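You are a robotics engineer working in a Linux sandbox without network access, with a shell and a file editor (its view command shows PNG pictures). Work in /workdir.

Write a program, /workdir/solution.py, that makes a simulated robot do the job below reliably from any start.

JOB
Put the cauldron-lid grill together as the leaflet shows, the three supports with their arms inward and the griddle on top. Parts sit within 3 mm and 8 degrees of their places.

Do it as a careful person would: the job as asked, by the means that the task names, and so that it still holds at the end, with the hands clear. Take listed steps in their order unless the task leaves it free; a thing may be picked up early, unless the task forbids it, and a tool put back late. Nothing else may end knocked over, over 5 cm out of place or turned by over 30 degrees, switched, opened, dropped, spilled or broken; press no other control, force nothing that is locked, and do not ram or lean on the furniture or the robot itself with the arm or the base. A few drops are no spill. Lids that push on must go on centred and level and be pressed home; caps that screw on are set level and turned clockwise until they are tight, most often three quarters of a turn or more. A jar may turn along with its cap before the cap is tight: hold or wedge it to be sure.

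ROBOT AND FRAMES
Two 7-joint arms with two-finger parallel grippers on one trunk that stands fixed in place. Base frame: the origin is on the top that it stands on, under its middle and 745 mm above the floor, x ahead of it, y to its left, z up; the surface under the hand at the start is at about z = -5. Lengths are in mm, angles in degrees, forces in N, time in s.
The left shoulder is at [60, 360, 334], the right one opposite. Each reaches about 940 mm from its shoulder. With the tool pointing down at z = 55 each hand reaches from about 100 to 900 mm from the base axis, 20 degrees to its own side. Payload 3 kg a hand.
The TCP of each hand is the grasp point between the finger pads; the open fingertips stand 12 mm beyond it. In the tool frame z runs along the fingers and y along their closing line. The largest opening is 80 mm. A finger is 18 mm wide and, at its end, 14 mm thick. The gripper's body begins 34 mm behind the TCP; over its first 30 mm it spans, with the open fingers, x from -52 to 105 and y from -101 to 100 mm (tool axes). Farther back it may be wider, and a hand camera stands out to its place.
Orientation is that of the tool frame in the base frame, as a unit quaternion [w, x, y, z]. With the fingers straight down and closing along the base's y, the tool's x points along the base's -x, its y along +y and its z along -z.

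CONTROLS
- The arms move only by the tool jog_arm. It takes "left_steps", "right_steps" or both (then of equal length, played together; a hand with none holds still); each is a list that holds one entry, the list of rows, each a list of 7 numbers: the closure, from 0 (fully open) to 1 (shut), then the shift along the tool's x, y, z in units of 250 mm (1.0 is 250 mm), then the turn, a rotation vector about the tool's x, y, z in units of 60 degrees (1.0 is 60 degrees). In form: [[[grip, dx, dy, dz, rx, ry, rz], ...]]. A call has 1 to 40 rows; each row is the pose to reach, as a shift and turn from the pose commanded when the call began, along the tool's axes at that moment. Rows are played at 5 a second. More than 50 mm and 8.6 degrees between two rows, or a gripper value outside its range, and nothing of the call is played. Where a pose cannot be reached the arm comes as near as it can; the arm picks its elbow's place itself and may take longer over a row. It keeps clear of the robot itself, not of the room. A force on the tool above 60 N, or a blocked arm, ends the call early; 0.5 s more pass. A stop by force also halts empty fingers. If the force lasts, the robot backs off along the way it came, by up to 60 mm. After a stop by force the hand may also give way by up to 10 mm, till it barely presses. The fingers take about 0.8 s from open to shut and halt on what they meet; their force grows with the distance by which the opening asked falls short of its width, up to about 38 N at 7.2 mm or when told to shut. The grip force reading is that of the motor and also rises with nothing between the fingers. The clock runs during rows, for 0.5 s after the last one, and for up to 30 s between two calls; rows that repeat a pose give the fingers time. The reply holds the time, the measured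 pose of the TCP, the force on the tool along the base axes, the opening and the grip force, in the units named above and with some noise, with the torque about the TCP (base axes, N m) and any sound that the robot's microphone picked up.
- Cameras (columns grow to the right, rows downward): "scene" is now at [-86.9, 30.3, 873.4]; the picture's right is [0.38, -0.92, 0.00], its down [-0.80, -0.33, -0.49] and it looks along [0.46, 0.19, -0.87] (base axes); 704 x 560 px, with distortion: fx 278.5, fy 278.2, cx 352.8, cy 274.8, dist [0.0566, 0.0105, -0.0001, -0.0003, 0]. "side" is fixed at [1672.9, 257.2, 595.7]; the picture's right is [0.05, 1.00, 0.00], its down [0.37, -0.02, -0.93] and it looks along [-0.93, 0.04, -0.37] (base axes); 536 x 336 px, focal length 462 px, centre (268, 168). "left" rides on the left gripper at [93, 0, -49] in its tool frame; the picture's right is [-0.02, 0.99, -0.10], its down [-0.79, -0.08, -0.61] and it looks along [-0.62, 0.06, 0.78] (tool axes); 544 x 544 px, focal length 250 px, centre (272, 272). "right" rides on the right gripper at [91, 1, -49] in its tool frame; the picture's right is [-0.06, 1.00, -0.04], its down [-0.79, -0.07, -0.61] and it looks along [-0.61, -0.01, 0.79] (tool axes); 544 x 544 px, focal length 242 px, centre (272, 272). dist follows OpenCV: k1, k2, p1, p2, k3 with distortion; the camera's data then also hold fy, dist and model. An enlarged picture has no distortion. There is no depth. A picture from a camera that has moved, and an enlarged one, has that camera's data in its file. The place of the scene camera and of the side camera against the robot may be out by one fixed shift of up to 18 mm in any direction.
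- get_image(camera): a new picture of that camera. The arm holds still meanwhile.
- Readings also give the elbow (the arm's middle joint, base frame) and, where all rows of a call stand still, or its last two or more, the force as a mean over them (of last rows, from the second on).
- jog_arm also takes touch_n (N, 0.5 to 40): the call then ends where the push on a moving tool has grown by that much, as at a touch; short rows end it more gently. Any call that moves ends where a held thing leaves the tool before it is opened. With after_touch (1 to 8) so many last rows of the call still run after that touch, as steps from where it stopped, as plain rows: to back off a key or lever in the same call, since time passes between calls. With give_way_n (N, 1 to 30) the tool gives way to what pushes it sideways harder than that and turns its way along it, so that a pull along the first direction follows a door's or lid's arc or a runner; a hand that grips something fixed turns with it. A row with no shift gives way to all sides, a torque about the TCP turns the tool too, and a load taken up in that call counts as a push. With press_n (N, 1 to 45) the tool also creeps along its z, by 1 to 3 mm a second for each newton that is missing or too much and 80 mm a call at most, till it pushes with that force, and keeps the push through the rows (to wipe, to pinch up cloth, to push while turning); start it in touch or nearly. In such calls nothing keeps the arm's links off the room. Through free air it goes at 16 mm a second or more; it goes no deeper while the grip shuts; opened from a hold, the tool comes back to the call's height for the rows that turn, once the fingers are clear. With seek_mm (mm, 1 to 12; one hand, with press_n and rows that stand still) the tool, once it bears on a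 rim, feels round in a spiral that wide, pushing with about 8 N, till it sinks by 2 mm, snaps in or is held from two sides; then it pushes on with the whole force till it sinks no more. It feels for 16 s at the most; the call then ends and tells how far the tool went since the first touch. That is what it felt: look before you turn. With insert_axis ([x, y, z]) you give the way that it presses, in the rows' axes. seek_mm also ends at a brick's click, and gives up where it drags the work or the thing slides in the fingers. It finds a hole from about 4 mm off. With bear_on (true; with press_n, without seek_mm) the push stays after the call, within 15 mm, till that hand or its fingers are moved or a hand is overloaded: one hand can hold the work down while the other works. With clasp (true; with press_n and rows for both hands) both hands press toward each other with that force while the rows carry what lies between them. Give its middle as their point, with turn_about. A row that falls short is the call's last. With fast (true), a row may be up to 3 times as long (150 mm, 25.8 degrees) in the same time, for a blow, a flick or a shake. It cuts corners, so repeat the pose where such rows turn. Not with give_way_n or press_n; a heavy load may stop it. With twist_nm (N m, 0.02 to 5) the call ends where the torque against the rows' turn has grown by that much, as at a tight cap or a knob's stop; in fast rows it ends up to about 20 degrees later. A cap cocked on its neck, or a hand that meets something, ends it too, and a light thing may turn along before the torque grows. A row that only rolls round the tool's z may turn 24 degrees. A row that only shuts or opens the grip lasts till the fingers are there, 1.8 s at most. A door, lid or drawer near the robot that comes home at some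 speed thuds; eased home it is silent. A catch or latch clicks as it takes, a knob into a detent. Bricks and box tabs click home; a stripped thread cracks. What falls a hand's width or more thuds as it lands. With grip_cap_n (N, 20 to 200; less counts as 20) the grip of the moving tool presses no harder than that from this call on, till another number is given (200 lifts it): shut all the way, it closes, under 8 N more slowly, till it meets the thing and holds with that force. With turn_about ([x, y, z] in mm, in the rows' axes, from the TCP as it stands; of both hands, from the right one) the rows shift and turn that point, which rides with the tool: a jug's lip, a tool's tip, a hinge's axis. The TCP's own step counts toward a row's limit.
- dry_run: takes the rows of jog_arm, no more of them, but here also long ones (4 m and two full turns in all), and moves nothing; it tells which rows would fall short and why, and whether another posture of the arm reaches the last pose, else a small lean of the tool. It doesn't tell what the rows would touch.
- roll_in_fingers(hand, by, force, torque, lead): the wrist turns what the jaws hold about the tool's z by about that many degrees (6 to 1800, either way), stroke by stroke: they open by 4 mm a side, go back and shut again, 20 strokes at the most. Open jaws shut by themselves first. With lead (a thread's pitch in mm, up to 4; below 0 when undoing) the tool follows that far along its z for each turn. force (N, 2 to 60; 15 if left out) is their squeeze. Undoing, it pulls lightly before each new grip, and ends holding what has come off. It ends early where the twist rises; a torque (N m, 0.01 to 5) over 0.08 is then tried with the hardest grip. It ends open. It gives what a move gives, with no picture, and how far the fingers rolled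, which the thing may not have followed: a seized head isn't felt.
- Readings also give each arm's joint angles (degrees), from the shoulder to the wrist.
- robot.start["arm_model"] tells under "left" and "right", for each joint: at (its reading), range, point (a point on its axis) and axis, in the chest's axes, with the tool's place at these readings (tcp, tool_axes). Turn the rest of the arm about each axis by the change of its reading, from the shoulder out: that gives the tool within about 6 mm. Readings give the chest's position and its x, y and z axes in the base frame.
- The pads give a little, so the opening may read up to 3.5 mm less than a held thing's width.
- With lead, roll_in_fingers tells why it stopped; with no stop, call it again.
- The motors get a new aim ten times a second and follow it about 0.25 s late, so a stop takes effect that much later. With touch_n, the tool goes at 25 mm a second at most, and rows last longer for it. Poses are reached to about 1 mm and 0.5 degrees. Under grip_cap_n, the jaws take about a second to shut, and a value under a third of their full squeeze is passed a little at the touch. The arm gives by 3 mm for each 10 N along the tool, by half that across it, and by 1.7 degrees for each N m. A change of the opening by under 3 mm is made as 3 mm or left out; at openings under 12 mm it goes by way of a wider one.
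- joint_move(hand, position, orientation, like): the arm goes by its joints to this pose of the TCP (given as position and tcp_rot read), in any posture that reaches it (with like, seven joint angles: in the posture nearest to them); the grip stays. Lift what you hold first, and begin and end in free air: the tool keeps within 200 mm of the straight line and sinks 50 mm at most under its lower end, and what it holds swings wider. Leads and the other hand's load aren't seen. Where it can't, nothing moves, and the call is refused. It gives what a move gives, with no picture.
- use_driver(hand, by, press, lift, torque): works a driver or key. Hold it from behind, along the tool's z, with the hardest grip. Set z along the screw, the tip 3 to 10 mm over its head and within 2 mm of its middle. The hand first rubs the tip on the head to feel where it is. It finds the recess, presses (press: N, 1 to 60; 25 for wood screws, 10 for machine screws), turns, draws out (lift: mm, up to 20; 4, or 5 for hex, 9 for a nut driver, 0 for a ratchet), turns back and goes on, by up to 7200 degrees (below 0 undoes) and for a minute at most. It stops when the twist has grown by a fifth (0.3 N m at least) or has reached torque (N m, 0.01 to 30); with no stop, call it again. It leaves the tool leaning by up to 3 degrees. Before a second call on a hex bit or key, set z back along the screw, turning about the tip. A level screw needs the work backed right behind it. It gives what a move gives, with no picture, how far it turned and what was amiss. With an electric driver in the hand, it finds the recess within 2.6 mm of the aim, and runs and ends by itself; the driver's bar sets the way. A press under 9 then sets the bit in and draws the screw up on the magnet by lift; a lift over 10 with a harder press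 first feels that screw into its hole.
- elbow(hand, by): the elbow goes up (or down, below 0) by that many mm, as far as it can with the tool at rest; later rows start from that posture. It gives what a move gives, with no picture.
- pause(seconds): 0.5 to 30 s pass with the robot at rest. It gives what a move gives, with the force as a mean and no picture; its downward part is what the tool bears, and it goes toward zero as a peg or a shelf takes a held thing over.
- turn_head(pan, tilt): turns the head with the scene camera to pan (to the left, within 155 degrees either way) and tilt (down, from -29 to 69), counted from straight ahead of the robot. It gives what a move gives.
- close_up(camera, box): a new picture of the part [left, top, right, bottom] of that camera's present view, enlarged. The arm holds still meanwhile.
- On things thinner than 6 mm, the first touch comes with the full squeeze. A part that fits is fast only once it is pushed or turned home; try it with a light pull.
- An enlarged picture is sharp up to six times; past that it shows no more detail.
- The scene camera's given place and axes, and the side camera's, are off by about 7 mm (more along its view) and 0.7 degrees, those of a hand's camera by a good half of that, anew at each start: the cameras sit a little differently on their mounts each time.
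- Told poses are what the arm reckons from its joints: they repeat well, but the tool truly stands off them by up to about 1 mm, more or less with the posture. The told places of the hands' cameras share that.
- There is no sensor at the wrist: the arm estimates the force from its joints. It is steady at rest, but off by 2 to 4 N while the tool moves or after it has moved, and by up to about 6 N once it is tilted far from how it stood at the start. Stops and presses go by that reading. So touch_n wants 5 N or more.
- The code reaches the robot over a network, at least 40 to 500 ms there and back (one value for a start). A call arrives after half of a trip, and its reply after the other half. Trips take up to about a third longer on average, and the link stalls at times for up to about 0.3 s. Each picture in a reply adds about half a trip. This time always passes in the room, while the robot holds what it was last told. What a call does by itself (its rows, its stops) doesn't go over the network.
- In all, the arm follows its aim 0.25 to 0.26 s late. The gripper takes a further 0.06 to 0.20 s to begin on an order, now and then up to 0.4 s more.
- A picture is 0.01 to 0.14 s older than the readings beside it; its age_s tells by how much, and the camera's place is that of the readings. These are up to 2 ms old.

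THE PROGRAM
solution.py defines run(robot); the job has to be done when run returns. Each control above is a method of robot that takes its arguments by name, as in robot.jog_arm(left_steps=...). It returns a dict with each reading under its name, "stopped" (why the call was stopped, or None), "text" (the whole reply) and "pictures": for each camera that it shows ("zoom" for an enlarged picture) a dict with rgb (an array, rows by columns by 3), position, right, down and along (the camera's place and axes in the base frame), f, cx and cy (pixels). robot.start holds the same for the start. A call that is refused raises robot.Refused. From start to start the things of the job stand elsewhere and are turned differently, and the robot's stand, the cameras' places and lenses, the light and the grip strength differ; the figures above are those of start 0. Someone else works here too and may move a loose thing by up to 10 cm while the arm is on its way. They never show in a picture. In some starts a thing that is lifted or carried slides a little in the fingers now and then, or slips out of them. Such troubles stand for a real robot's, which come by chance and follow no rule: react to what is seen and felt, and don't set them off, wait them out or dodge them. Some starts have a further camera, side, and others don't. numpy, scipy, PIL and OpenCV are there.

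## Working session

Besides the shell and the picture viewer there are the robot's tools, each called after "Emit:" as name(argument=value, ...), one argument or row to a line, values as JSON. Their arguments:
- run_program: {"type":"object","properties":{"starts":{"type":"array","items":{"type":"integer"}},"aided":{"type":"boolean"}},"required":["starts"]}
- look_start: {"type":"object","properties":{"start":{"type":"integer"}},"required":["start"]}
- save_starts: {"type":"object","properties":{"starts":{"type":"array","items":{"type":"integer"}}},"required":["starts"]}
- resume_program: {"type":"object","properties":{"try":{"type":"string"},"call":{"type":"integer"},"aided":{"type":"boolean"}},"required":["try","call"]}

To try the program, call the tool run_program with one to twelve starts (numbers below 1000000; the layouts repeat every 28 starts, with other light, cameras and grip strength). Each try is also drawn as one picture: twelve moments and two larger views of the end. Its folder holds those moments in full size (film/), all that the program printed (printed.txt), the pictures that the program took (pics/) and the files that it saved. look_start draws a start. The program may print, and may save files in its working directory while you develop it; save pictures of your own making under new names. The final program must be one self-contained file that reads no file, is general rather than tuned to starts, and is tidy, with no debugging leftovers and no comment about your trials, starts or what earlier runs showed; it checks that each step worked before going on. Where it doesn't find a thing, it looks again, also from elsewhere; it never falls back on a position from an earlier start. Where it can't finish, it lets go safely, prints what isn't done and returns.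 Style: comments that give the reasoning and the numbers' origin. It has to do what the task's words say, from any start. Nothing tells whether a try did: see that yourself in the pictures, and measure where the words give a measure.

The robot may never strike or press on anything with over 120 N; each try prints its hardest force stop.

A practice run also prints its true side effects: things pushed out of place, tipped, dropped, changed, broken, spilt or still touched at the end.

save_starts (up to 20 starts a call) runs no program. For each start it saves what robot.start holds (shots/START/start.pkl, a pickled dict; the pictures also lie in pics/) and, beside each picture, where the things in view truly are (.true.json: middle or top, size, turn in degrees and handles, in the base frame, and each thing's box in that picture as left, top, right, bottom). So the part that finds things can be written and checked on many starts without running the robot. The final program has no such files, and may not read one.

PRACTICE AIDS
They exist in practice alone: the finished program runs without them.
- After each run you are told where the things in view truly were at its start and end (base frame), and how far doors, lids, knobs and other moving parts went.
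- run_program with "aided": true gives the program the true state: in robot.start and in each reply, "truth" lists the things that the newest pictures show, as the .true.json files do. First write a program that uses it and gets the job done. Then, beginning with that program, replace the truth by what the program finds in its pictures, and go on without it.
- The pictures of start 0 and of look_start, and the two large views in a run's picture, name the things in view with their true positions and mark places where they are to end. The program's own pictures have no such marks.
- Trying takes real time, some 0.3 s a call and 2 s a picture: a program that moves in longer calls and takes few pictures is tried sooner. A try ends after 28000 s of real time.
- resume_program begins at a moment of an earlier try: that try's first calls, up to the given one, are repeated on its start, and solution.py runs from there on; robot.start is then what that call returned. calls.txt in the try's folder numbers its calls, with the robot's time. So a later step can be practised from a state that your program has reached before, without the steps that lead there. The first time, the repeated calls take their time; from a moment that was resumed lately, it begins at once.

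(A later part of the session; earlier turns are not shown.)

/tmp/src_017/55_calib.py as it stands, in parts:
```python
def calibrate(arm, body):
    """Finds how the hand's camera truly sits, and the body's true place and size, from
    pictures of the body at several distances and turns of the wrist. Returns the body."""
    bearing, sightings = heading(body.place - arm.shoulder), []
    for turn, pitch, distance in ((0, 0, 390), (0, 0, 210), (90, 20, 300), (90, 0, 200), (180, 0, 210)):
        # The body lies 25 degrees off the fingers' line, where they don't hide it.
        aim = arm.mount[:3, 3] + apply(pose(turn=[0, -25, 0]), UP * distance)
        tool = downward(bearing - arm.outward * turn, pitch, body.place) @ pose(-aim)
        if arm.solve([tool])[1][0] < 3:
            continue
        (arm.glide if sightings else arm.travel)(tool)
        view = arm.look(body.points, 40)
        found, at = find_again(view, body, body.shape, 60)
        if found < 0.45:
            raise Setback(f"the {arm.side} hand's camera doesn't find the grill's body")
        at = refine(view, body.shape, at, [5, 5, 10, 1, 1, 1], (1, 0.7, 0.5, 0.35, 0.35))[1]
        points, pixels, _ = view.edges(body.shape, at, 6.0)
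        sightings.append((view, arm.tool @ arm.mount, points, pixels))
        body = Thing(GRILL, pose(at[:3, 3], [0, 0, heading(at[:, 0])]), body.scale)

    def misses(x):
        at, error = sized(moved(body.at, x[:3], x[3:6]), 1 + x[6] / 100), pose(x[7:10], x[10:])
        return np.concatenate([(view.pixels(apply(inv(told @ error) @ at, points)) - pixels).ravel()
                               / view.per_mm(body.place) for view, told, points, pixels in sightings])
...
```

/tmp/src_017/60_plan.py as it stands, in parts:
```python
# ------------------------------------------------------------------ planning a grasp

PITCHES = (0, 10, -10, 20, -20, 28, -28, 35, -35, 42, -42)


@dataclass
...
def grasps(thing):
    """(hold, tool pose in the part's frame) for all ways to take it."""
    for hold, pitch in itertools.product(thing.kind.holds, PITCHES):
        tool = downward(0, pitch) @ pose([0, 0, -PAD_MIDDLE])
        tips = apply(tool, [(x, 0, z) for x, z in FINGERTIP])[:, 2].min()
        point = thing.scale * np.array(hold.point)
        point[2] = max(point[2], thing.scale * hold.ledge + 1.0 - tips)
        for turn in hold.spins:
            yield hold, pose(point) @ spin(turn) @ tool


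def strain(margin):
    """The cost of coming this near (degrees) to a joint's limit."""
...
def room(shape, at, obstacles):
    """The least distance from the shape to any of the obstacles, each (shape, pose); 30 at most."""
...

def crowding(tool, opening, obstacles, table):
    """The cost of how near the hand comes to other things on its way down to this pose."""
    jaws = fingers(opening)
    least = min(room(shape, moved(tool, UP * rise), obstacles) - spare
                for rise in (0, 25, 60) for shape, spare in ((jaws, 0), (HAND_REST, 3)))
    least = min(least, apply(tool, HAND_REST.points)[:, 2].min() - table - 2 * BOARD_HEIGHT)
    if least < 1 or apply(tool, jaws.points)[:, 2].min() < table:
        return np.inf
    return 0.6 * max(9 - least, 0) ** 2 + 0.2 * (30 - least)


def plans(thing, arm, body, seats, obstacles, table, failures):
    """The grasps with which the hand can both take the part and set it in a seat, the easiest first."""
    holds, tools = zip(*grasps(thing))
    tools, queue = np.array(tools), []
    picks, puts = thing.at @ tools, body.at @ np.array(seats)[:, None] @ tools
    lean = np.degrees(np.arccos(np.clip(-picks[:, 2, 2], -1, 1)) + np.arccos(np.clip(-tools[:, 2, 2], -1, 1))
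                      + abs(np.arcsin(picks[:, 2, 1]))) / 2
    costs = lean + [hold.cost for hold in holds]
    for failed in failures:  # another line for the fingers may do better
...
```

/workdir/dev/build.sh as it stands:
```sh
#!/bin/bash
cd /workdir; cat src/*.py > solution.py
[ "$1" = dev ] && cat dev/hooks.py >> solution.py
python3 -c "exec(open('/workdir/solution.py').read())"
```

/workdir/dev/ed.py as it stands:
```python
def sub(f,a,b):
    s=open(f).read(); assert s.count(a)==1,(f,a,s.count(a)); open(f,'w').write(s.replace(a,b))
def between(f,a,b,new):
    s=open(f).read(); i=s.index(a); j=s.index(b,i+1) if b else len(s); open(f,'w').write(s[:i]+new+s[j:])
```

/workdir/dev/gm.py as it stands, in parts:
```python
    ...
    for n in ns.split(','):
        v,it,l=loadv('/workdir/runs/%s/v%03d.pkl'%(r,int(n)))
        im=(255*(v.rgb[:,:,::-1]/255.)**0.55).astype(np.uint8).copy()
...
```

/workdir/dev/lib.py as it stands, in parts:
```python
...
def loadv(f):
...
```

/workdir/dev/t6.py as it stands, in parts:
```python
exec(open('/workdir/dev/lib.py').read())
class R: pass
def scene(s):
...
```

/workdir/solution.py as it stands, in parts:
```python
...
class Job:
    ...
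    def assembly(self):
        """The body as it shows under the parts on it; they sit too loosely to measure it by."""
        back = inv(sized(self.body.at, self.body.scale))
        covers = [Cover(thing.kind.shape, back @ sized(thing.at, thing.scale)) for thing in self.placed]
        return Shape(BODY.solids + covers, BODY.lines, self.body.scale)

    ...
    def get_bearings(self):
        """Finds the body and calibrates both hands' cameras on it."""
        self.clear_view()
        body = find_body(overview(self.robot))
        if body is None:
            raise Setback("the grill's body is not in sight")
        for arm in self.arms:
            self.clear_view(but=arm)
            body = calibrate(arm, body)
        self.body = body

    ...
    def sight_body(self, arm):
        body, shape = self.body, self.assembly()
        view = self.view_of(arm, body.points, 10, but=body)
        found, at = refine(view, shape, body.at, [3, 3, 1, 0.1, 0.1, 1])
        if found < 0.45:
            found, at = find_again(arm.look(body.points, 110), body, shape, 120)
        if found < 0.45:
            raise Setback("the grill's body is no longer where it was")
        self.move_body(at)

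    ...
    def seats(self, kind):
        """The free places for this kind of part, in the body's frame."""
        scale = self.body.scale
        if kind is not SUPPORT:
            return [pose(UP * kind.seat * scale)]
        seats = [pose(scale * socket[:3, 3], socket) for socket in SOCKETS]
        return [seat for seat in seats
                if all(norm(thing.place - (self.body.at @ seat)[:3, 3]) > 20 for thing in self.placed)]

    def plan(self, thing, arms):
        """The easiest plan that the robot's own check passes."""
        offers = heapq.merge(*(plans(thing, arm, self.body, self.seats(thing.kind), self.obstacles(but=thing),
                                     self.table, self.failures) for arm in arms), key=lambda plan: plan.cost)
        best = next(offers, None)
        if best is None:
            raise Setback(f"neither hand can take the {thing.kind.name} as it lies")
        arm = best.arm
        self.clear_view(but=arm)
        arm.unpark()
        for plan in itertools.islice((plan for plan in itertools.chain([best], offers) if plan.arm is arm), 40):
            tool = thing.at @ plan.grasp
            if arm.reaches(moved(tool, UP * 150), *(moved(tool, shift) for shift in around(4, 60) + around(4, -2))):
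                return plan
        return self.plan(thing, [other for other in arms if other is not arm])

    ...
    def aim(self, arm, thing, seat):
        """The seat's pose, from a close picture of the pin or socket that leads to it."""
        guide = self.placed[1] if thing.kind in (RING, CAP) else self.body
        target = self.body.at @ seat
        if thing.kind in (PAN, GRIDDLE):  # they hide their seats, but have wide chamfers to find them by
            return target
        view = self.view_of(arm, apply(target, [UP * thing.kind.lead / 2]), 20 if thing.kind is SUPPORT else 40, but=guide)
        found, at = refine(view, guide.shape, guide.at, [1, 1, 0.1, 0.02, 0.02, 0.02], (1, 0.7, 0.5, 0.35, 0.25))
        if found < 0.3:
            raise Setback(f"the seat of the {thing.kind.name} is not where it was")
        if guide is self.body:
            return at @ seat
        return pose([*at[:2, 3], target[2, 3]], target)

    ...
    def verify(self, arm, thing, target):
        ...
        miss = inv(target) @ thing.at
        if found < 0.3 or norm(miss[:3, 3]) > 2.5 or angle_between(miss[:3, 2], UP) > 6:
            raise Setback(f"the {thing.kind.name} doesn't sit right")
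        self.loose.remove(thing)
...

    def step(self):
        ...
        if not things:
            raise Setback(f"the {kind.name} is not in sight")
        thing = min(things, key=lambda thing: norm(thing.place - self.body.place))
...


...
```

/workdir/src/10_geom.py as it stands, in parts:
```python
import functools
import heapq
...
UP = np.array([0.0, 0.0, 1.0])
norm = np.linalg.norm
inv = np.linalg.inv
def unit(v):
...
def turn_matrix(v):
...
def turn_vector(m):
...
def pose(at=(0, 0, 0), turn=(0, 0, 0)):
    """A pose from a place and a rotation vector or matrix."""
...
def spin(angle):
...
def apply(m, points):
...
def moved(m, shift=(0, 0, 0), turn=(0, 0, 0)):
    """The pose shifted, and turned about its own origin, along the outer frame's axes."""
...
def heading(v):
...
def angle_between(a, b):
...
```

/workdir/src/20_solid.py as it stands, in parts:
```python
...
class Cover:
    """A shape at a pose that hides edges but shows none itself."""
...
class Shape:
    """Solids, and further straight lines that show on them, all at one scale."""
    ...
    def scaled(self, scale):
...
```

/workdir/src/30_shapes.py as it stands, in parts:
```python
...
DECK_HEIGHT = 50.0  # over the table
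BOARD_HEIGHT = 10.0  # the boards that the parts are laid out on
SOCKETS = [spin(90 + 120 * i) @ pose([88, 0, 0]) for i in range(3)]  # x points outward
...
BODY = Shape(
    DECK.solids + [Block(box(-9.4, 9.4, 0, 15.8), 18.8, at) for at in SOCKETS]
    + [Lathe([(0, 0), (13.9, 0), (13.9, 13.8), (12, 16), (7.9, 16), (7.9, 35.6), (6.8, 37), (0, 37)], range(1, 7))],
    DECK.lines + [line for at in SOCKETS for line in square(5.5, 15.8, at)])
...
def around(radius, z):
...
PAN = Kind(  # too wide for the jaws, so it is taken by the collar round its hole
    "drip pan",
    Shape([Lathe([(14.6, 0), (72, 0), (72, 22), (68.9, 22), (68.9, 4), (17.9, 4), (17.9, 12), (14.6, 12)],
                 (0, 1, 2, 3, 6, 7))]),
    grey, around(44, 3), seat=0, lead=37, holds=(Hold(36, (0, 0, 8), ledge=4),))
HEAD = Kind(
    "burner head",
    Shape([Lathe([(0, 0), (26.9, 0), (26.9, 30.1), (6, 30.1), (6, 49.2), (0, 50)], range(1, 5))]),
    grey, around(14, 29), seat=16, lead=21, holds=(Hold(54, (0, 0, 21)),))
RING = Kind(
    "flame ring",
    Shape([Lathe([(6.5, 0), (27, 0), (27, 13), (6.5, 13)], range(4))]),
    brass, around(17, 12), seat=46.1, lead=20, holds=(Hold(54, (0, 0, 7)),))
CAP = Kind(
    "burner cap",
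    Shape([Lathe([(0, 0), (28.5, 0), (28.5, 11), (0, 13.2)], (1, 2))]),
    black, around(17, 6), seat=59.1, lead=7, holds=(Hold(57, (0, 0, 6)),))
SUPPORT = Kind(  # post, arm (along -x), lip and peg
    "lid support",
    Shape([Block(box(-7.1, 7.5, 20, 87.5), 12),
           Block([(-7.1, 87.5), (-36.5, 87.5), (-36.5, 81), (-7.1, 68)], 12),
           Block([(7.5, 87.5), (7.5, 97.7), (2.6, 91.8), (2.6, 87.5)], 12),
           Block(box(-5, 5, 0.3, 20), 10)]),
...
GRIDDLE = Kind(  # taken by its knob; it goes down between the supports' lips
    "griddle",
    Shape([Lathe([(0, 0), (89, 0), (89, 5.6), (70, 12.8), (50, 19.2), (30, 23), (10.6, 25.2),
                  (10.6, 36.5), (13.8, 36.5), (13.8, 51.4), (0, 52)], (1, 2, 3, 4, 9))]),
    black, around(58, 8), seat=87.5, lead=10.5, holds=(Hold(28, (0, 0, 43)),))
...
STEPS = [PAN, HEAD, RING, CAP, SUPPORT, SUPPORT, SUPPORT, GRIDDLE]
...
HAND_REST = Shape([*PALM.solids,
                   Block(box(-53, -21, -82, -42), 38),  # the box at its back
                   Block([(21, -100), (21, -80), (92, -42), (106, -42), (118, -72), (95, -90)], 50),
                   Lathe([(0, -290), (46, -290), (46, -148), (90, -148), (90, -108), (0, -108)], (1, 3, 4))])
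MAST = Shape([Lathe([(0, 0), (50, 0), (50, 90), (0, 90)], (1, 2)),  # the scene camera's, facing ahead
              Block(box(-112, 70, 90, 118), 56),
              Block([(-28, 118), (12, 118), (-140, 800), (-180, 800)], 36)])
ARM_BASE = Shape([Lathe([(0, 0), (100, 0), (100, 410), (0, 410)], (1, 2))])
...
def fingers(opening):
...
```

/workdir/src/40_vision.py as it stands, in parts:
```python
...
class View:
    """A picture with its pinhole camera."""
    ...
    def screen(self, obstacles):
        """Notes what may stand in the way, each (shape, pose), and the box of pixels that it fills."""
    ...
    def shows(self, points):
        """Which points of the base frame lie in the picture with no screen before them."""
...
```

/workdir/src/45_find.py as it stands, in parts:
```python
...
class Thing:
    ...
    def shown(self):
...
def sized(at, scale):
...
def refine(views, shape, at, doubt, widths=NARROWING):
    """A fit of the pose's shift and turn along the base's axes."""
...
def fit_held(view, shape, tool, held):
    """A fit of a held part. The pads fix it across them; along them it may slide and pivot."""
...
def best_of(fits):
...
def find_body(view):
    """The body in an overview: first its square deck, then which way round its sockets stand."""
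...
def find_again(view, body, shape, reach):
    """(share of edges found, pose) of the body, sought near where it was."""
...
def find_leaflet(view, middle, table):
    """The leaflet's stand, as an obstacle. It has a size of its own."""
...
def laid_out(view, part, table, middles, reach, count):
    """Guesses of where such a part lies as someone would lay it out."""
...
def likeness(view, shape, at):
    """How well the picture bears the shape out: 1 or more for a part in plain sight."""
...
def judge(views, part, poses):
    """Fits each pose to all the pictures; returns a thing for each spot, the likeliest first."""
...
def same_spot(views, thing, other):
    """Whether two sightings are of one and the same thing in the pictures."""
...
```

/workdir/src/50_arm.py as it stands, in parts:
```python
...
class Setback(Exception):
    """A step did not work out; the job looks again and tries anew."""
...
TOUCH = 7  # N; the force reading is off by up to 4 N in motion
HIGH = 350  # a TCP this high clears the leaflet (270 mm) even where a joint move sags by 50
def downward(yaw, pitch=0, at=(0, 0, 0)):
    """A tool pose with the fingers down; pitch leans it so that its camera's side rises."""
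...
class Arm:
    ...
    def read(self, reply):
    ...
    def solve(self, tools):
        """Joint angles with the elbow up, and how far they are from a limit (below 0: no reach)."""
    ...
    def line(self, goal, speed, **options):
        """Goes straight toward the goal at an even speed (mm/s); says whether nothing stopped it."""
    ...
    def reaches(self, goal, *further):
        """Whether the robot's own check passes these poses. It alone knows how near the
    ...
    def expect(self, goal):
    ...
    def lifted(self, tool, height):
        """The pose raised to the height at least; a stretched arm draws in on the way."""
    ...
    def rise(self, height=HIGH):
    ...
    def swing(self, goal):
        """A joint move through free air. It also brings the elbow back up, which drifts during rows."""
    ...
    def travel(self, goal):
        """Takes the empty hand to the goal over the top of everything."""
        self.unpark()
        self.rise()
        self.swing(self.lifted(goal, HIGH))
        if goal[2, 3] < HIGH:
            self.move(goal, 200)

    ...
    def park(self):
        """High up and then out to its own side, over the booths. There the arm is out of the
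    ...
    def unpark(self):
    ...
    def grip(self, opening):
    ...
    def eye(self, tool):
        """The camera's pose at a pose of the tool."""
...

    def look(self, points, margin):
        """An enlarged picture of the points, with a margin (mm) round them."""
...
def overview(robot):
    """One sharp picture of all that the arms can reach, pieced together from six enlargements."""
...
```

```bash
cd /workdir && cat > /tmp/e.py <<'EOF'
exec(open('dev/ed.py').read())
sub('src/55_calib.py','refine(view, body.shape','refine([view], body.shape')
sub('src/55_calib.py','''        # The body lies 25 degrees off the fingers' line, where they don't hide it.
        aim = arm.mount[:3, 3] + apply(pose(turn=[0, -25, 0]), UP * distance)
        tool = downward(bearing - arm.outward * turn, pitch, body.place) @ pose(-aim)
''','''        tool = arm.facing(body.place, bearing - arm.outward * turn, pitch, 25, distance)
''')
sub('src/50_arm.py','''    def look(self, points, margin):''','''    def facing(self, point, yaw, pitch, off, distance):
        """The tool pose that has the point so far from the camera, and so many degrees off
        the fingers' line. The fingers hide what lies more than 50 degrees off."""
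        return downward(yaw, pitch, point) @ pose(-self.mount[:3, 3] - turn_matrix([0, -off, 0]) @ UP * distance)

    def look(self, points, margin):''')
sub('src/50_arm.py','''        self.rise()
        self.swing(self.lifted(goal, HIGH))''','''        self.rise()
        if self.opening < 80:
            self.grip(80)
        self.swing(self.lifted(goal, HIGH))''')
sub('src/60_plan.py','hold.ledge + 1.0 - tips','hold.ledge + 1.5 - tips')
between('src/60_plan.py','def crowding','def plans','''def crowding(tool, opening, obstacles, table):
    """The cost of how near the hand comes to other things on its way down to this pose and back."""
    jaws, way = fingers(opening), [*(moved(tool, UP * rise) for rise in (0, 25, 60)), tool @ WITHDRAWAL]
    least = min(room(shape, at, obstacles) - spare for at in way for shape, spare in ((jaws, 0), (HAND_REST, 3)))
    least = min(least, apply(tool, HAND_REST.points)[:, 2].min() - table - 2 * BOARD_HEIGHT)
    sunk = max(table - apply(tool, jaws.points)[:, 2].min(), 0)
    return np.inf if least < 1 else 0.6 * max(9 - least, 0) ** 2 + 0.2 * (30 - least) + 10 * sunk


''')
sub('src/60_plan.py','''-35, 42, -42)
''','''-35, 42, -42)
WITHDRAWAL = pose([0, 0, -45])  # takes the open fingers clear of any part
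''')
sub('src/60_plan.py','planning a grasp','planning grasps and looks')
s=open('src/60_plan.py').read().rstrip()+'''


def viewpoint(arm, thing, obstacles, earlier):
    """A tool pose from which the camera sees the thing well, and from another side than the earlier views."""
    middle, marks = thing.middle, apply(thing.at, thing.shown.points)
    tools = np.array([arm.facing(middle, yaw, pitch, off, distance) for yaw in range(0, 360, 30)
                      for pitch, off in ((0, 10), (0, 35), (-12, 38)) for distance in (230, 330)])
    rays = arm.eye(tools)[:, :3, 3] - middle
    joints, margin = arm.solve(tools)
    costs = strain(margin) + 0.1 * norm(rays, axis=1) + 0.03 * abs(joints - arm.joints).sum(1)
    # Seen from straight above, or from one side only, a disc's tilt is in doubt.
    costs += np.maximum(35 - angle_between(rays, UP), 0)
    for view in earlier:
        costs += 2 * np.maximum(55 - angle_between(rays, view.camera[:3, 3] - middle), 0)
    queue = sorted((cost, False, i) for i, cost in enumerate(costs) if np.isfinite(cost))
    while queue:
        cost, whole, i = heapq.heappop(queue)
        if whole and arm.reaches(tools[i]):
            return tools[i]
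        if not whole and min(room(shape, tools[i], obstacles) for shape in (HAND_REST, fingers(80))) > 25:
            heapq.heappush(queue, (cost + 150 * (1 - arm.would_see(tools[i], marks, obstacles)), True, i))
    raise Setback(f"the {arm.side} hand can't get a look at the {thing.kind.name}")


'''
open('src/60_plan.py','w').write(s)
sub('src/50_arm.py','''    def look(self, points, margin):''','''    def would_see(self, tool, points, obstacles):
        """The share of the points that the camera would see from this pose of the tool."""
        self.wide.camera, self.wide.screens = self.eye(tool), []
        return self.wide.screen(obstacles).shows(points).mean()

    def look(self, points, margin):''')
EOF
python3 /tmp/e.py
cat > src/65_load.py <<'EOF'
# ------------------------------------------------------------------ a part in the hand

def way_out(kind, at):
    """The way that a part leaves its place: a standing support along its peg, all else upward."""
    return at[:3, 2] if kind is SUPPORT and at[2, 2] > 0.95 else UP


class Load:
    def __init__(self, thing, plan):
        self.thing, self.plan, self.arm = thing, plan, plan.arm
        short = (inv(self.arm.tool) @ thing.at @ plan.grasp)[:3, 3]
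        self.held = pose(short * [1, 0, 1]) @ inv(plan.grasp)  # in the tool frame; the jaws centre it along y
        self.home = self.arm.tool @ self.held

    @property
    def gripped(self):
        return -6 < self.arm.gap - self.plan.width < 3  # the pads give by up to 3.5 mm

    def check(self):
        self.thing.at = self.arm.tool @ self.held
        if not self.gripped:
            raise Setback(f"the {self.thing.kind.name} is not in the fingers")

    def bring(self, move, at, *speed, **options):
        """Takes the part to a pose by one of the arm's moves."""
        try:
            return move(at @ inv(self.held), *speed, **options)
        finally:
            self.check()

    def sight(self):
        """Measures how it sits in the fingers: first as it did before, else slid down and pivoted."""
        arm, shape = self.arm, self.thing.shape
        sag = -unit(arm.tool[2, :3] * [1, 0, 1])
        for slides, pivots in (([0], [0]), (range(-4, 29, 4), range(-24, 25, 8))):
            poses = [pose(turn=[0, pivot, 0]) @ pose(sag * slide) @ self.held for slide in slides for pivot in pivots]
            view = arm.look(np.vstack([apply(arm.tool @ held, shape.points) for held in poses]), 6)
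            found, at = best_of(fit_held(view, shape, arm.tool, held) for held in poses)
            if found > 0.6:
                break
        if found < 0.35:
            raise Setback(f"the {self.thing.kind.name} doesn't show in the fingers")
        self.held = inv(arm.tool) @ at
        self.check()

    def lower(self, target):
        """Lowers the part by feel; says whether it went all the way down to the target."""
        lead, way = self.thing.kind.lead * self.thing.scale, way_out(self.thing.kind, target)

        def down_to(height, speed):
            return self.bring(self.arm.line, moved(target, way * height), speed, touch_n=TOUCH)

        def left():
            return (self.thing.at - target)[2, 3]

        # The short steps bring the arm onto its line before the part meets the pin or socket.
        if all(down_to(lead + height, 25) for height in (8, 4, 2)) and down_to(lead - 4, 8):
            for _ in range(2):  # a brush on a chamfer also stops it
                if left() > 1.5:
                    down_to(-0.5, 12)
        return left() < 2.5

    def release(self):
        self.arm.grip(self.plan.opening)
        self.arm.move(self.arm.tool @ WITHDRAWAL, 60)


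EOF
cat > src/70_job.py <<'EOF'
# ------------------------------------------------------------------ the job

# Where to try next (along and across the camera's view, mm) after landing on a rim.
# The chamfers catch a part from about 1.5 mm off.
TRIALS = [(0, 0), (0, 0), (1, 0), (-1, 0), (0, 1), (0, -1), (2.2, 0), (-2.2, 0)]


class Job:
    def __init__(self, robot):
        self.robot = robot
        self.troubles = (Setback, robot.Refused)
        self.arms = [Arm(robot, side) for side in ("left", "right")]
        self.fixtures = [(MAST, np.eye(4))] + [(ARM_BASE, pose(arm.shoulder * [1, 1, 0])) for arm in self.arms]
        self.body = self.leaflet = self.scene_error = None
        self.loose, self.placed = [], []
        self.failures = []  # tool poses of grasps that went wrong
        self.mirages = []  # sightings that a closer look did not bear out

    @property
    def table(self):
        return self.body.place[2] - DECK_HEIGHT * self.body.scale

    def others(self, but):
        return [thing for thing in (self.body, *self.loose, *self.placed) if thing is not but]

    def obstacles(self, but=None):
        return self.fixtures + [(thing.shape, thing.at) for thing in (self.leaflet, *self.others(but)) if thing]

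    def assembly(self):
        """The body as it shows under the parts on it; they sit too loosely to measure it by."""
        back = inv(sized(self.body.at, self.body.scale))
        covers = [Cover(thing.kind.shape, back @ sized(thing.at, thing.scale)) for thing in self.placed]
        return Shape(BODY.solids + covers, BODY.lines, self.body.scale)

    def move_body(self, at):
        for thing in self.placed:
            thing.at = at @ inv(self.body.at) @ thing.at
        self.body.at = at

    def to_do(self):
        return STEPS[len(self.placed):]

    def seats(self, kind):
        """The free places for this kind of part, in the body's frame."""
        scale = self.body.scale
        if kind is not SUPPORT:
            return [pose(UP * kind.seat * scale)]
        seats = [pose(scale * socket[:3, 3], socket) for socket in SOCKETS]
        return [seat for seat in seats
                if all(norm(thing.place - (self.body.at @ seat)[:3, 3]) > 20 for thing in self.placed)]

    def seated(self, thing):
        """A part that has missed its pin, socket or lips stands 7 mm or more too high, at one side at least."""
        for seat in self.seats(thing.kind):
            miss, points = inv(self.body.at @ seat) @ thing.at, thing.shape.points
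            if (norm(miss[:2, 3]) < 3 and abs(apply(miss, points) - points)[:, 2].max() < 4.5
                    and (thing.kind is not SUPPORT or abs(heading(miss[:, 0])) < 8)):
                return True
        return False

    def clear_view(self, but=None):
        for arm in sorted(self.arms, key=lambda arm: arm.outward * arm.tool[1, 3]):
            if arm is not but:
                arm.park()
        if but:
            but.unpark()

    # Looking.

    def get_bearings(self):
        """Finds the body and calibrates both hands' cameras on it."""
        self.clear_view()
        body = find_body(overview(self.robot))
        if body is None:
            raise Setback("the grill's body is not in sight")
        for arm in self.arms:
            self.clear_view(but=arm)
            body = calibrate(arm, body)
        self.body = body

    def scene(self):
        """An overview. The first one calibrates the scene camera on the body; later ones check the body."""
        self.clear_view()
        view, body, shape = overview(self.robot), self.body, self.assembly()
        if self.scene_error is None:
            seen = refine([view], shape, find_again(view, body, shape, 40)[1], [15, 15, 15, 0.7, 0.7, 2])[1]
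            self.scene_error = body.at @ inv(seen)
        view.camera = self.scene_error @ view.camera
        if refine([view], shape, body.at, [3, 3, 1, 0.1, 0.1, 1])[0] < 0.45:
            found, at = find_again(view, body, shape, 130)
            if found > 0.45:
                self.move_body(at)
        return view

    def survey(self, known):
        """Finds the parts that are still to go on, besides the known ones."""
        self.loose = list(known)
        view, body, wanted = self.scene().screen(self.obstacles()), self.body, self.to_do()
        self.leaflet = self.leaflet or find_leaflet(view, body.place, self.table)
        middles = [body.place + [x, y, 0] for x, y in itertools.product(range(-480, 481, 240), repeat=2)
                   if np.hypot(x, y) < 600]
        parts = [Thing(kind, np.eye(4), body.scale) for kind in dict.fromkeys(wanted)]
        seen = [thing for part in parts
                for thing in judge([view], part, laid_out(view, part, self.table, middles, 120, 12))]
        for thing in sorted(seen, key=lambda thing: -thing.found):
            taken = self.loose + [mirage for mirage in self.mirages if mirage.kind is thing.kind]
            if (thing.found > 0.45 and not any(same_spot([view], thing, other) for other in taken)
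                    and sum(other.kind is thing.kind for other in self.loose) < wanted.count(thing.kind)):
                self.loose.append(thing)

    def locate(self, arm, thing, reach):
        """Looks for the part from two sides, up to reach from where it is thought to be."""
        self.clear_view(but=arm)
        views, obstacles = [], self.obstacles(but=thing)
        for _ in range(2):
            arm.travel(viewpoint(arm, thing, obstacles, views))
            views.append(arm.look(thing.points, reach).screen(obstacles))
        seats = [self.body.at @ seat for seat in self.seats(thing.kind)]
        poses = [thing.at] + [at for at in seats if norm((at - thing.at)[:2, 3]) < reach]
        poses += [at for view in views for at in laid_out(view, thing, self.table, [thing.place], reach, 3)]
        for seen in judge(views, thing, poses):
            twins = [other for other in self.others(thing) if other.kind is thing.kind]
            if seen.found > 0.65 and not any(same_spot(views, seen, other) for other in twins):
                thing.at = seen.at
                return True
        return False

    def track_down(self, arm, thing):
        """Measures the part's pose, also if it has been moved (by 100 mm at most) or has fallen."""
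        if not (self.locate(arm, thing, 25) or self.locate(arm, thing, 140) and self.locate(arm, thing, 25)):
            self.loose.remove(thing)
            self.mirages.append(thing)
            raise Setback(f"the {thing.kind.name} is not where it seemed to be")

    def sight_body(self, arm):
        body, shape, obstacles = self.body, self.assembly(), self.obstacles(but=self.body)
        found, at = refine([arm.look(body.points, 10).screen(obstacles)], shape, body.at, [3, 3, 1, 0.1, 0.1, 1])
        if found < 0.45:
            found, at = find_again(arm.look(body.points, 110).screen(obstacles), body, shape, 120)
        if found < 0.45:
            raise Setback("the grill's body is no longer where it was")
        self.move_body(at)

    # Handling.

    def offers(self, thing, arms):
        """All plans for the part, the easiest first; the arm that is at work has a small lead."""
        return heapq.merge(*(plans(thing, arm, self.body, self.seats(thing.kind), self.obstacles(but=thing),
                                   self.table, self.failures) for arm in arms),
                           key=lambda plan: plan.cost + 10 * plan.arm.parked)

    def arm_for(self, thing):
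        best = next(self.offers(thing, self.arms), None)
        return best.arm if best else min(self.arms, key=lambda arm: abs(norm(thing.place - arm.shoulder) - 600))

    def plan(self, thing, arms):
        """The easiest plan that the robot's own check passes."""
        offers = self.offers(thing, arms)
        best = next(offers, None)
        if best is None:
            raise Setback(f"neither hand can take the {thing.kind.name} as it lies")
        arm = best.arm
        self.clear_view(but=arm)
        for plan in itertools.islice((plan for plan in itertools.chain([best], offers) if plan.arm is arm), 40):
            tool = thing.at @ plan.grasp
            if arm.reaches(moved(tool, UP * 150), *(moved(tool, shift) for shift in around(4, 60) + around(4, -2))):
                return plan
        return self.plan(thing, [other for other in arms if other is not arm])

    def pick(self, thing):
        plan = self.plan(thing, self.arms)
        arm, way, tool = plan.arm, way_out(thing.kind, thing.at), thing.at @ plan.grasp
        self.failures.append(tool)
        arm.travel(moved(tool, UP * 150))
        arm.opening = plan.opening
        arm.move(moved(tool, way * 60), touch_n=TOUCH)
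        # A last look from close by; it leaves the tilt as the two views found it.
        view = arm.look(thing.points, 9).screen(self.obstacles(but=thing))
        at = refine([view], thing.shown, thing.at, [3, 3, 1, 0.03, 0.03, 0.5 if thing.kind is SUPPORT else 0.01])[1]
        if likeness(view, thing.shown, at) < 0.55 or norm((at - thing.at)[:3, 3]) > 5:
            raise Setback(f"the {thing.kind.name} has moved")
        thing.at, tool = at, at @ plan.grasp
        arm.move(moved(tool, way * 45), touch_n=TOUCH)
        if not arm.line(tool, 25, touch_n=TOUCH) and norm((tool - arm.tool)[:3, 3]) < 4:
            tool = moved(arm.tool, UP * 1.5)  # the fingertips have met what the part lies on
            arm.line(moved(tool, UP * 8), 25)
            arm.line(tool, 25, touch_n=TOUCH)
        arm.expect(tool)
        arm.grip(0)
        load = Load(thing, plan)
        load.check()
        self.failures.pop()
        return load

    def carry(self, load, target):
        """Takes the part over the top of everything else, to above the target."""
        top = 25 + max(other.points[:, 2].max() for other in self.others(load.thing))
        for move, at in ((load.arm.move, load.thing.at), (load.arm.glide, target)):
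            load.bring(move, moved(at, UP * max(top - apply(at, load.thing.shape.points)[:, 2].min(), 0)))

    def lookout(self, load):
        """A pose of the held part, near its present one, from which the camera sees the body past it."""
        arm, thing, obstacles = load.arm, load.thing, self.obstacles(but=load.thing)
        aside = -unit(arm.tool[:3, 0] * [1, 1, 0])
        tools = [moved(arm.tool, aside * shift + UP * rise) for rise in (0, 50) for shift in range(0, 201, 25)]
        worth = np.where(arm.solve(tools)[1] > 5, 0.0, -np.inf)
        for i, tool in enumerate(tools):
            worth[i] += min(arm.would_see(tool, self.body.points, [(thing.shape, tool @ load.held)]), 0.5)
            worth[i] -= norm((tool - arm.tool)[:3, 3]) / 2000
            worth[i] -= min(room(HAND_REST, tool, obstacles), room(thing.shape, tool @ load.held, obstacles)) < 8
        return tools[np.argmax(worth)] @ load.held

    def aim(self, load):
        """The seat's pose, from a close picture of the pin or socket that leads to it."""
        kind, target = load.thing.kind, self.body.at @ load.plan.seat
        if kind in (PAN, GRIDDLE):  # they hide their seats, but have wide chamfers to find them by
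            return target
        guide = self.placed[STEPS.index(HEAD)] if kind in (RING, CAP) else self.body
        view = load.arm.look(apply(target, [UP * kind.lead / 2]), 20 if kind is SUPPORT else 40)
        found, at = refine([view.screen(self.obstacles(but=guide))], guide.shape, guide.at,
                           [1, 1, 0.1, 0.02, 0.02, 0.02], (1, 0.7, 0.5, 0.35, 0.25))
        if found < 0.3:
            raise Setback(f"the seat of the {kind.name} is not where it was")
        return at @ load.plan.seat if guide is self.body else pose([*at[:2, 3], target[2, 3]], target)

    def set_down(self, load, target, aim):
        """Sets the part on its pin or in its socket and lets go; aim tells the target anew for each trial."""
        thing = load.thing
        peep = 50 if thing.kind in (HEAD, RING, CAP) else 20  # so high, the camera sees the pin under it
        for along, across in TRIALS:
            load.bring(load.arm.move, moved(target, UP * (thing.kind.lead * thing.scale + peep)))
            load.sight()
            target = aim(load)
            if thing.kind is not SUPPORT:  # a round part's turn is free
                target = target @ spin(heading((inv(target) @ thing.at)[:, 0]))
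            side = unit(load.arm.tool[:3, 1] * [1, 1, 0])
            if load.lower(moved(target, along * np.cross(UP, side) + across * side)):
                return load.release()
        raise Setback(f"the {thing.kind.name} doesn't go down into its place")

    def place(self, load):
        load.bring(load.arm.move, moved(load.home, way_out(load.thing.kind, load.home) * 25), 30)
        self.carry(load, load.thing.at)
        load.sight()
        self.carry(load, self.body.at @ load.plan.seat)
        load.bring(load.arm.move, self.lookout(load))
        load.sight()
        self.sight_body(load.arm)
        self.carry(load, self.body.at @ load.plan.seat)
        self.set_down(load, self.body.at @ load.plan.seat, self.aim)

    def put_on(self, thing):
        load = self.pick(thing)
        try:
            self.place(load)
        except self.troubles:
            if load.gripped:
                self.carry(load, load.home)
                self.set_down(load, load.home, lambda load: load.home)
            else:  # it has fallen, so the search begins below the hand
                thing.at = moved(thing.at, UP * (self.table + BOARD_HEIGHT - thing.points[:, 2].min()))
            raise

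    def next_part(self):
        kind = self.to_do()[0]
        if not any(thing.kind is kind for thing in self.loose):
            self.survey(known=[])
        for thing in self.loose:
            if thing.kind is kind:
                return thing
        raise Setback(f"the {kind.name} is not in sight")

    def step(self):
        """Puts the next part on, and sees that it sits right."""
        if self.body is None:
            self.get_bearings()
        thing = self.next_part()
        self.track_down(self.arm_for(thing), thing)
        if not self.seated(thing):
            self.put_on(thing)
            self.track_down(next(arm for arm in self.arms if not arm.parked), thing)
        if not self.seated(thing):
            raise Setback(f"the {thing.kind.name} doesn't sit right")
        self.loose.remove(thing)
        self.placed.append(thing)

    def let_go(self):
        """Frees the hands. What they still hold is first lowered till it bears on something."""
        for arm in self.arms:
            if arm.opening == 0:
                if arm.gap > 5:
                    arm.line(moved(arm.tool, UP * (self.table - arm.tool[2, 3])), 25, touch_n=TOUCH)
                arm.grip(arm.gap + 18)
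            arm.rise()


def run(robot):
    job, setbacks = Job(robot), 0
    while job.to_do() and setbacks < 6:
        try:
            job.let_go()
            job.step()
            setbacks = 0
        except job.troubles as trouble:
            print(f"Trying again: {trouble}.")
            setbacks += 1
    with contextlib.suppress(*job.troubles):
        job.let_go()
        job.clear_view()
    missing = ", ".join(kind.name for kind in job.to_do())
    print(f"Not put on: {missing}." if missing else "The grill is together.")
EOF
sed -i 's/^import functools/import contextlib\nimport functools/' src/10_geom.py
```

```text
(no output)
```

```bash
cd /workdir && df -h /workdir | tail -1 && du -sh runs && cat > dev/hooks.py <<'EOF'


# ======== dev hooks
import time as _time, pickle as _pickle, traceback as _tb, sys as _sys
np.set_printoptions(precision=2, suppress=True, linewidth=200)
_T0=_time.time(); _N=[0]; _TRUTH={}
def _log(*a): print('[%4.0f]'%(_time.time()-_T0),*a)
def _pp(m): return '%s %s'%(m[:3,3].round(2),turn_vector(m).round(2))
def _sol(sh): return next((n for n,k in globals().items() if isinstance(k,Kind) and k.shape.solids is sh.solids or isinstance(k,Shape) and k.solids is sh.solids),'BODY' if sh.lines is BODY.lines else 'HAND')
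def _save(view,items,label):
    _N[0]+=1
    _pickle.dump(dict(png=cv2.imencode('.png',view.rgb)[1],cam=(view.camera,view.f,view.centre),label=label,items=[(_sol(s),s.scale,a) for s,a in items],screens=[(_sol(c.shape),c.shape.scale,inv(c.back)) for c,_,_ in view.screens],gap=getattr(view,'gap',0),truth=getattr(view,'truth',None)),open('v%03d.pkl'%_N[0],'wb'))
    return _N[0]
_refine=refine
def refine(views,shape,at,*a):
    found,r=_refine(views,shape,at,*a)
    name=_sys._getframe(1).f_code.co_name
    if name in ('pick','sight_body','aim','scene'):
        n=[_save(v,[(shape,r)],'%s %.2f'%(name,found)) for v in views if name!='scene']
        _log('  fit',name,n,'found %.2f'%found,(r-at)[:3,3],turn_vector(r@inv(at)),'like %.2f'%likeness(views[0],shape,r) if name=='pick' else '')
    return found,r
_judge=judge
def _off(t,truth):
    P=t.shape.points; c=apply(t.at,(P.min(0)+P.max(0))/2)
    d=[c-x['centre'] for x in truth or [] if x['name'].endswith(t.kind.name)]
    return min(d,key=norm).round() if d else ''
def judge(views,part,poses):
    r=_judge(views,part,poses)
    n=[_save(v,[(t.shown,t.at) for t in r[:1]],part.kind.name+' %.2f'%(r[0].found if r else 0)) for v in views if v.size[0]<1000]
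    _log('  find',part.kind.name,n,[round(float(likeness(v,part.shown,r[0].at)),2) for v in views if r],*['%.2f %s tilt %.0f;'%(t.found,t.place.round(1),angle_between(t.at[:3,2],UP)) for t in r[:4 if part.kind is SUPPORT else 2]],'off',_off(r[0],getattr(views[-1],'truth',None)) if r else '')
    return r
def _wrap(cls,name,before=None,after=None):
    old=getattr(cls,name)
    def new(self,*a,**k):
        if before: before(self,*a,**k)
        r=old(self,*a,**k)
        if after: after(r,self,*a,**k)
        return r
    setattr(cls,name,new)
_wrap(Arm,'read',after=lambda r,arm,reply:setattr(arm,'text',reply.get('text','')))
_wrap(Arm,'reaches',after=lambda r,arm,*a:r or _log('   dry run fails',arm.side,_pp(a[-1])))
def _sound(arm): return ' '.join(l for l in arm.text.split('\n') if 'sound' in l or 'heard' in l)
def _played(r,arm,tools,**o):
    e=arm.tool[:3,3]-tools[-1][:3,3]
    _log('    %s n%d ->%s err %s rot %.1f gap %.1f F %s'%(arm.side[0],len(tools),tools[-1][:3,3].round(1),e.round(1),norm(turn_vector(inv(tools[-1])@arm.tool)),arm.gap,arm.force.round(0)),'T' if o else '',(arm.stopped or '')[:120].replace('the force on the tool changed by as much as was asked','TOUCH').split('; the comm')[0],_sound(arm))
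_wrap(Arm,'play',after=_played)
def _looked(r,arm,*a,**k): r.gap=arm.gap; r.truth=_TRUTH.get('last')
_wrap(Arm,'look',after=_looked)
_wrap(Arm,'travel',after=lambda r,arm,*a:_log('    travel',arm.side,arm.joints.round()))
_wrap(Job,'plan',after=lambda r,j,t,*a,**k:_log(' plan',t.kind.name,r.arm.side,'cost %.1f width %.1f pitch %.0f yaw %.0f'%(r.cost,r.width,np.degrees(np.arcsin(r.grasp[2,0])),heading(-(t.at@r.grasp)[:,0])),'seat',_pp(r.seat)))
_wrap(Job,'step',before=lambda j:_log('STEP',j.to_do()[0].name))
def _seated(r,j,t):
    m=min((inv(j.body.at@s)@t.at for s in j.seats(t.kind)),key=lambda m:norm(m[:3,3]))
    if norm(m[:3,3])<30: _log(' seated',r,m[:3,3].round(1),'tilt %.1f yaw %.0f'%(angle_between(m[:3,2],UP),heading(m[:,0])))
_wrap(Job,'seated',after=_seated)
_fh=fit_held; _FH=[]
def fit_held(view,shape,tool,held):
    r=_fh(view,shape,tool,held); _FH.append((r[0],view,shape,r[1])); return r
def _held(load,_old=Load.sight):
    _FH.clear(); held=load.held
    try: return _old(load)
    finally:
        f,v,s,a=max(_FH,key=lambda e:e[0])
        _log('  held',load.thing.kind.name,_save(v,[(s,a)],'held %.2f'%f),'first %.2f best %.2f'%(_FH[0][0],f),_pp(inv(load.arm.tool)@a@inv(held)))
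Load.sight=_held
_wrap(Load,'lower',after=lambda r,l,t:_log('  lowered',r,(l.thing.at-t)[:3,3].round(1)))
_overview=overview
_OV=[None]
def overview(robot):
    _OV[0]=None; _OV[0]=_overview(robot); return _OV[0]
def _surveyed(r,j,*a,**k):
    _log('survey',_save(_OV[0],[(t.shape,t.at) for t in [j.body,j.leaflet,*j.loose] if t],'survey'),[(t.kind.name[-4:],round(float(t.found),2)) for t in j.loose],'leaflet',bool(j.leaflet)); _OV[0]=None
_wrap(Job,'survey',after=_surveyed)
_calibrate=calibrate
def calibrate(arm,body):
    b=_calibrate(arm,body); _log('calibrated',arm.side,_pp(arm.mount_error),'body',_pp(b.at),'%.4f'%b.scale); return b
_si=Setback.__init__
def _sinit(self,*a):
    _si(self,*a); _log('SETBACK',*a)
Setback.__init__=_sinit
class _Robot:
    def __init__(s,r): s.r=r
    def __getattr__(s,n): return getattr(s.r,n)
    def close_up(s,**k):
        x=s.r.close_up(**k); _TRUTH['last']=x.get('truth'); return x
_run=run
def run(robot):
    try: _run(_Robot(robot))
    except Exception: _tb.print_exc(file=_sys.stdout)
    _log('END cpu %.0f'%_time.process_time())
    print('\n'*3000)
EOF
cat > /tmp/e.py <<'EOF'
exec(open('dev/ed.py').read())
between('dev/lib.py','def loadv',None,'''def loadv(f):
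    d=pickle.load(open(f,'rb')); v=View(cv2.imdecode(d['png'],1),*d['cam'])
    def sh(n,s):
        o=globals().get(n); o=o.shape if isinstance(o,Kind) else o
        return o.scaled(s) if o is not None else fingers(round(d['gap']))
    v.obstacles=[(sh(n,s),a) for n,s,a in d['screens']]; v.screen(v.obstacles); v.truth=d.get('truth')
    return v,[(sh(n,s),a) for n,s,a in d['items']],d['label']
''')
between('dev/t6.py',"if __name__",None,'''if __name__=='__main__':
  Arm.reaches=lambda *a:True
  Job.clear_view=lambda *a,**k:None
  for s in [int(a) for a in sys.argv[1:]]:
    j=scene(s); t0=time.time(); print(s,end=': ')
    for kind in STEPS:
        ts=[t for t in j.loose if t.kind is kind]
        if not ts: print('?',end=' '); continue
        t=max(ts,key=lambda t:norm(t.place-j.body.place))
        try:
            p=j.plan(t,j.arms); vs=[]
            for _ in range(2):
                v=R(); v.camera=p.arm.eye(viewpoint(p.arm,t,j.obstacles(t),vs)); vs.append(v)
            r=[v.camera[:3,3]-t.middle for v in vs]
        except Setback as e: print('FAIL',e,end=' '); continue
        print('%s %s c%.0f p%.0f%s v%.0f/%.0f/%.0f;'%(kind.name[-4:],p.arm.side[0],p.cost,np.degrees(np.arcsin(p.grasp[2,0])),' X' if kind is SUPPORT and p.width>20 else '',*norm(r,axis=1)//100,angle_between(*r)),end=' ')
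        j.loose.remove(t); t.at=j.body.at@p.seat; j.placed.append(t)
    print('%.0fs'%(time.time()-t0))
''')
EOF
python3 /tmp/e.py; dev/build.sh dev && python3 dev/t6.py 0 1 4 6 17 22
```

```text
/dev/vda        252G  3.3G   78G   5% /
1.8G	runsTraceback (most recent call last):
  File "/workdir/dev/t6.py", line 26, in <module>
    j=scene(s); t0=time.time(); print(s,end=': ')
  File "/workdir/dev/t6.py", line 10, in scene
    j=Job(r); T=list(T.values())
  File "/workdir/src/70_job.py", line 11, in __init__
    self.troubles = (Setback, robot.Refused)
                              ^^^^^^^^^^^^^
AttributeError: 'R' object has no attribute 'Refused'
```

```bash
cd /workdir && sed -i 's/^class R: pass/class R: Refused=KeyError/' dev/t6.py && python3 dev/t6.py 0 1 4 6 17 22
```

```text
0:  pan r c7 p-0 v2/2/60; head l c10 p-0 v2/2/58; ring l c10 p-0 v2/2/58;  cap l c9 p-0 v2/2/58; port r c30 p-0 v2/2/58; port r c24 p-0 v2/2/60; port r c13 p-0 v2/2/60; ddle l c4 p-0 v2/2/60; 6s
1:  pan l c11 p-0 v2/2/67; head l c4 p-0 v2/2/58; ring l c5 p-0 v2/2/60;  cap l c9 p-0 v2/2/67; port r c65 p-0 X v2/2/58; port r c51 p28 v2/2/60; port r c9 p-0 v2/2/60; ddle l c1 p-0 v2/2/60; 8s
4:  pan l c6 p-0 v2/2/60; head r c4 p-0 v2/2/58; ring r c5 p-0 v2/2/58;  cap r c6 p-0 v2/2/58; port r c20 p-0 v2/2/60; port r c22 p-0 v2/2/60; port l c13 p-0 v2/2/82; ddle r c11 p-10 v2/2/66; 6s
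6:  pan l c6 p-0 v2/2/67; head l c7 p-0 v2/2/58; ring l c164 p35 v2/2/45;  cap l c12 p-0 v2/2/58; port r c36 p-0 v2/2/60; port r c22 p-0 v2/2/60; port r c9 p-0 v2/2/60; ddle l c11 p-10 v2/2/45; 8s
17:  pan l c6 p-0 v2/2/58; head l c9 p-0 v2/2/60; ring l c6 p-0 v2/2/58;  cap l c29 p20 v2/2/45; port r c32 p-0 v2/2/60; port r c19 p-0 v2/2/60; port r c8 p-0 v2/2/60; ddle l c2 p-0 v2/2/58; 6s
22:  pan l c5 p-0 v2/2/58; head r c4 p-0 v2/2/60; ring r c5 p-0 v2/2/60;  cap r c18 p10 v2/2/60; port l c84 p20 X v2/2/66; port l c43 p-10 v2/2/42; port l c8 p-0 v2/2/58; ddle l c1 p-0 v2/2/70; 7s
```

Emit:
run_program(
  starts=[0,2,5,6],
  aided=true,
)

```text
start 0: the program ran to its end; ended at 776 s after 512 calls; force stops 0; side effects: none; picture: runs/019_start0/film.png
truly, at the start (base frame, mm): grill body middle [425.0, 184.0, 40.0], turned 26.0 degrees; drip pan middle [240.0, 50.0, 17.0], turned -163.0 degrees; burner head middle [590.0, 319.0, 31.0], turned -103.0 degrees; flame ring middle [688.0, 266.0, 12.0], turned 143.0 degrees; burner cap middle [777.0, 342.0, 11.0], turned 14.0 degrees; lid support middle [87.0, 114.0, 55.0], turned 128.0 degrees; lid support middle [132.0, 150.0, 55.0], turned 128.0 degrees; lid support middle [176.0, 185.0, 55.0], turned 128.0 degrees; cauldron lid griddle middle [593.0, 474.0, 32.0], turned 85.0 degrees; grill leaflet middle [395.0, 565.0, 121.0], turned 34.0 degrees; burner parts board middle [619.0, 360.0, 0.0], turned 34.0 degrees
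truly, at the end (base frame, mm): grill body middle [425.0, 184.0, 40.0], turned 26.0 degrees; drip pan middle [424.0, 188.0, 58.0], turned -167.0 degrees; burner head middle [424.0, 187.0, 89.0], turned -127.0 degrees; flame ring middle [423.0, 188.0, 101.0], turned 124.0 degrees; burner cap middle [424.0, 187.0, 115.0], turned -25.0 degrees; lid support middle [390.0, 256.0, 97.0], turned 116.0 degrees; lid support middle [499.0, 183.0, 97.0], turned -4.0 degrees; lid support middle [382.0, 125.0, 97.0], turned -124.0 degrees; cauldron lid griddle middle [423.0, 188.0, 164.0], turned 51.0 degrees

start 2: the program ran to its end; ended at 812 s after 516 calls; force stops 0; side effects: none; picture: runs/019_start2/film.png
truly, at the start (base frame, mm): grill body middle [499.0, -9.0, 42.0], turned -161.0 degrees; drip pan middle [242.0, -8.0, 19.0], turned 173.0 degrees; burner head middle [683.0, 7.0, 33.0], turned 37.0 degrees; flame ring middle [859.0, 114.0, 14.0], turned 78.0 degrees; burner cap middle [758.0, 30.0, 14.0], turned 136.0 degrees; lid support middle [167.0, 160.0, 57.0], turned 92.0 degrees; lid support middle [224.0, 162.0, 57.0], turned 92.0 degrees; lid support middle [282.0, 164.0, 57.0], turned 92.0 degrees; cauldron lid griddle middle [744.0, 222.0, 34.0], turned 30.0 degrees; grill leaflet middle [656.0, 434.0, 124.0], turned 12.0 degrees
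truly, at the end (base frame, mm): grill body middle [499.0, -9.0, 42.0], turned -161.0 degrees; drip pan middle [501.0, -13.0, 60.0], turned 147.0 degrees; burner head middle [500.0, -13.0, 92.0], turned 41.0 degrees; flame ring middle [499.0, -13.0, 104.0], turned 37.0 degrees; burner cap middle [499.0, -12.0, 118.0], turned 121.0 degrees; lid support middle [526.0, -86.0, 100.0], turned -71.0 degrees; lid support middle [550.0, 46.0, 100.0], turned 49.0 degrees; lid support middle [425.0, 1.0, 100.0], turned 169.0 degrees; cauldron lid griddle middle [501.0, -14.0, 168.0], turned 4.0 degrees

start 5: the program ran to its end; ended at 846 s after 476 calls; force stops 0; side effects: none; picture: runs/019_start5/film.png
truly, at the start (base frame, mm): grill body middle [426.0, 173.0, 32.0], turned 32.0 degrees; drip pan middle [324.0, -61.0, 11.0], turned -104.0 degrees; burner head middle [615.0, 260.0, 24.0], turned 38.0 degrees; flame ring middle [712.0, 285.0, 7.0], turned -63.0 degrees; burner cap middle [757.0, 341.0, 7.0], turned 99.0 degrees; lid support middle [153.0, 63.0, 46.0], turned 121.0 degrees; lid support middle [196.0, 89.0, 46.0], turned 121.0 degrees; lid support middle [240.0, 115.0, 45.0], turned 121.0 degrees; cauldron lid griddle middle [689.0, 476.0, 25.0], turned 4.0 degrees; grill leaflet middle [468.0, 591.0, 117.0], turned 37.0 degrees; burner parts board middle [635.0, 374.0, -4.0], turned 32.0 degrees
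truly, at the end (base frame, mm): grill body middle [427.0, 173.0, 32.0], turned 32.0 degrees; drip pan middle [425.0, 176.0, 48.0], turned -81.0 degrees; burner head middle [425.0, 176.0, 76.0], turned 25.0 degrees; flame ring middle [426.0, 176.0, 86.0], turned -77.0 degrees; burner cap middle [425.0, 176.0, 98.0], turned 70.0 degrees; lid support middle [392.0, 116.0, 83.0], turned -118.0 degrees; lid support middle [389.0, 233.0, 83.0], turned 122.0 degrees; lid support middle [493.0, 178.0, 83.0], turned 2.0 degrees; cauldron lid griddle middle [425.0, 174.0, 143.0], turned -39.0 degrees

start 6: the program ran to its end; ended at 802 s after 479 calls; force stops 0; side effects: none; picture: runs/019_start6/film.png
truly, at the start (base frame, mm): grill body middle [564.0, 87.0, 39.0], turned 10.0 degrees; drip pan middle [260.0, -35.0, 16.0], turned -149.0 degrees; burner head middle [751.0, 55.0, 31.0], turned -87.0 degrees; flame ring middle [890.0, 86.0, 12.0], turned 8.0 degrees; burner cap middle [707.0, 134.0, 12.0], turned 46.0 degrees; lid support middle [234.0, 118.0, 54.0], turned 100.0 degrees; lid support middle [289.0, 127.0, 54.0], turned 100.0 degrees; lid support middle [343.0, 137.0, 54.0], turned 100.0 degrees; cauldron lid griddle middle [859.0, 219.0, 32.0], turned -44.0 degrees; grill leaflet middle [747.0, 440.0, 125.0], turned 7.0 degrees; burner parts board middle [803.0, 166.0, 0.0], turned 8.0 degrees; grill parts board middle [303.0, 39.0, 8.0], turned 10.0 degrees
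truly, at the end (base frame, mm): grill body middle [564.0, 87.0, 39.0], turned 10.0 degrees; drip pan middle [562.0, 91.0, 56.0], turned -109.0 degrees; burner head middle [562.0, 91.0, 87.0], turned -92.0 degrees; flame ring middle [562.0, 91.0, 98.0], turned 48.0 degrees; burner cap middle [562.0, 91.0, 112.0], turned 41.0 degrees; lid support middle [507.0, 43.0, 94.0], turned -140.0 degrees; lid support middle [633.0, 66.0, 95.0], turned -19.0 degrees; lid support middle [549.0, 164.0, 94.0], turned 100.0 degrees; cauldron lid griddle middle [565.0, 91.0, 160.0], turned -64.0 degrees
```

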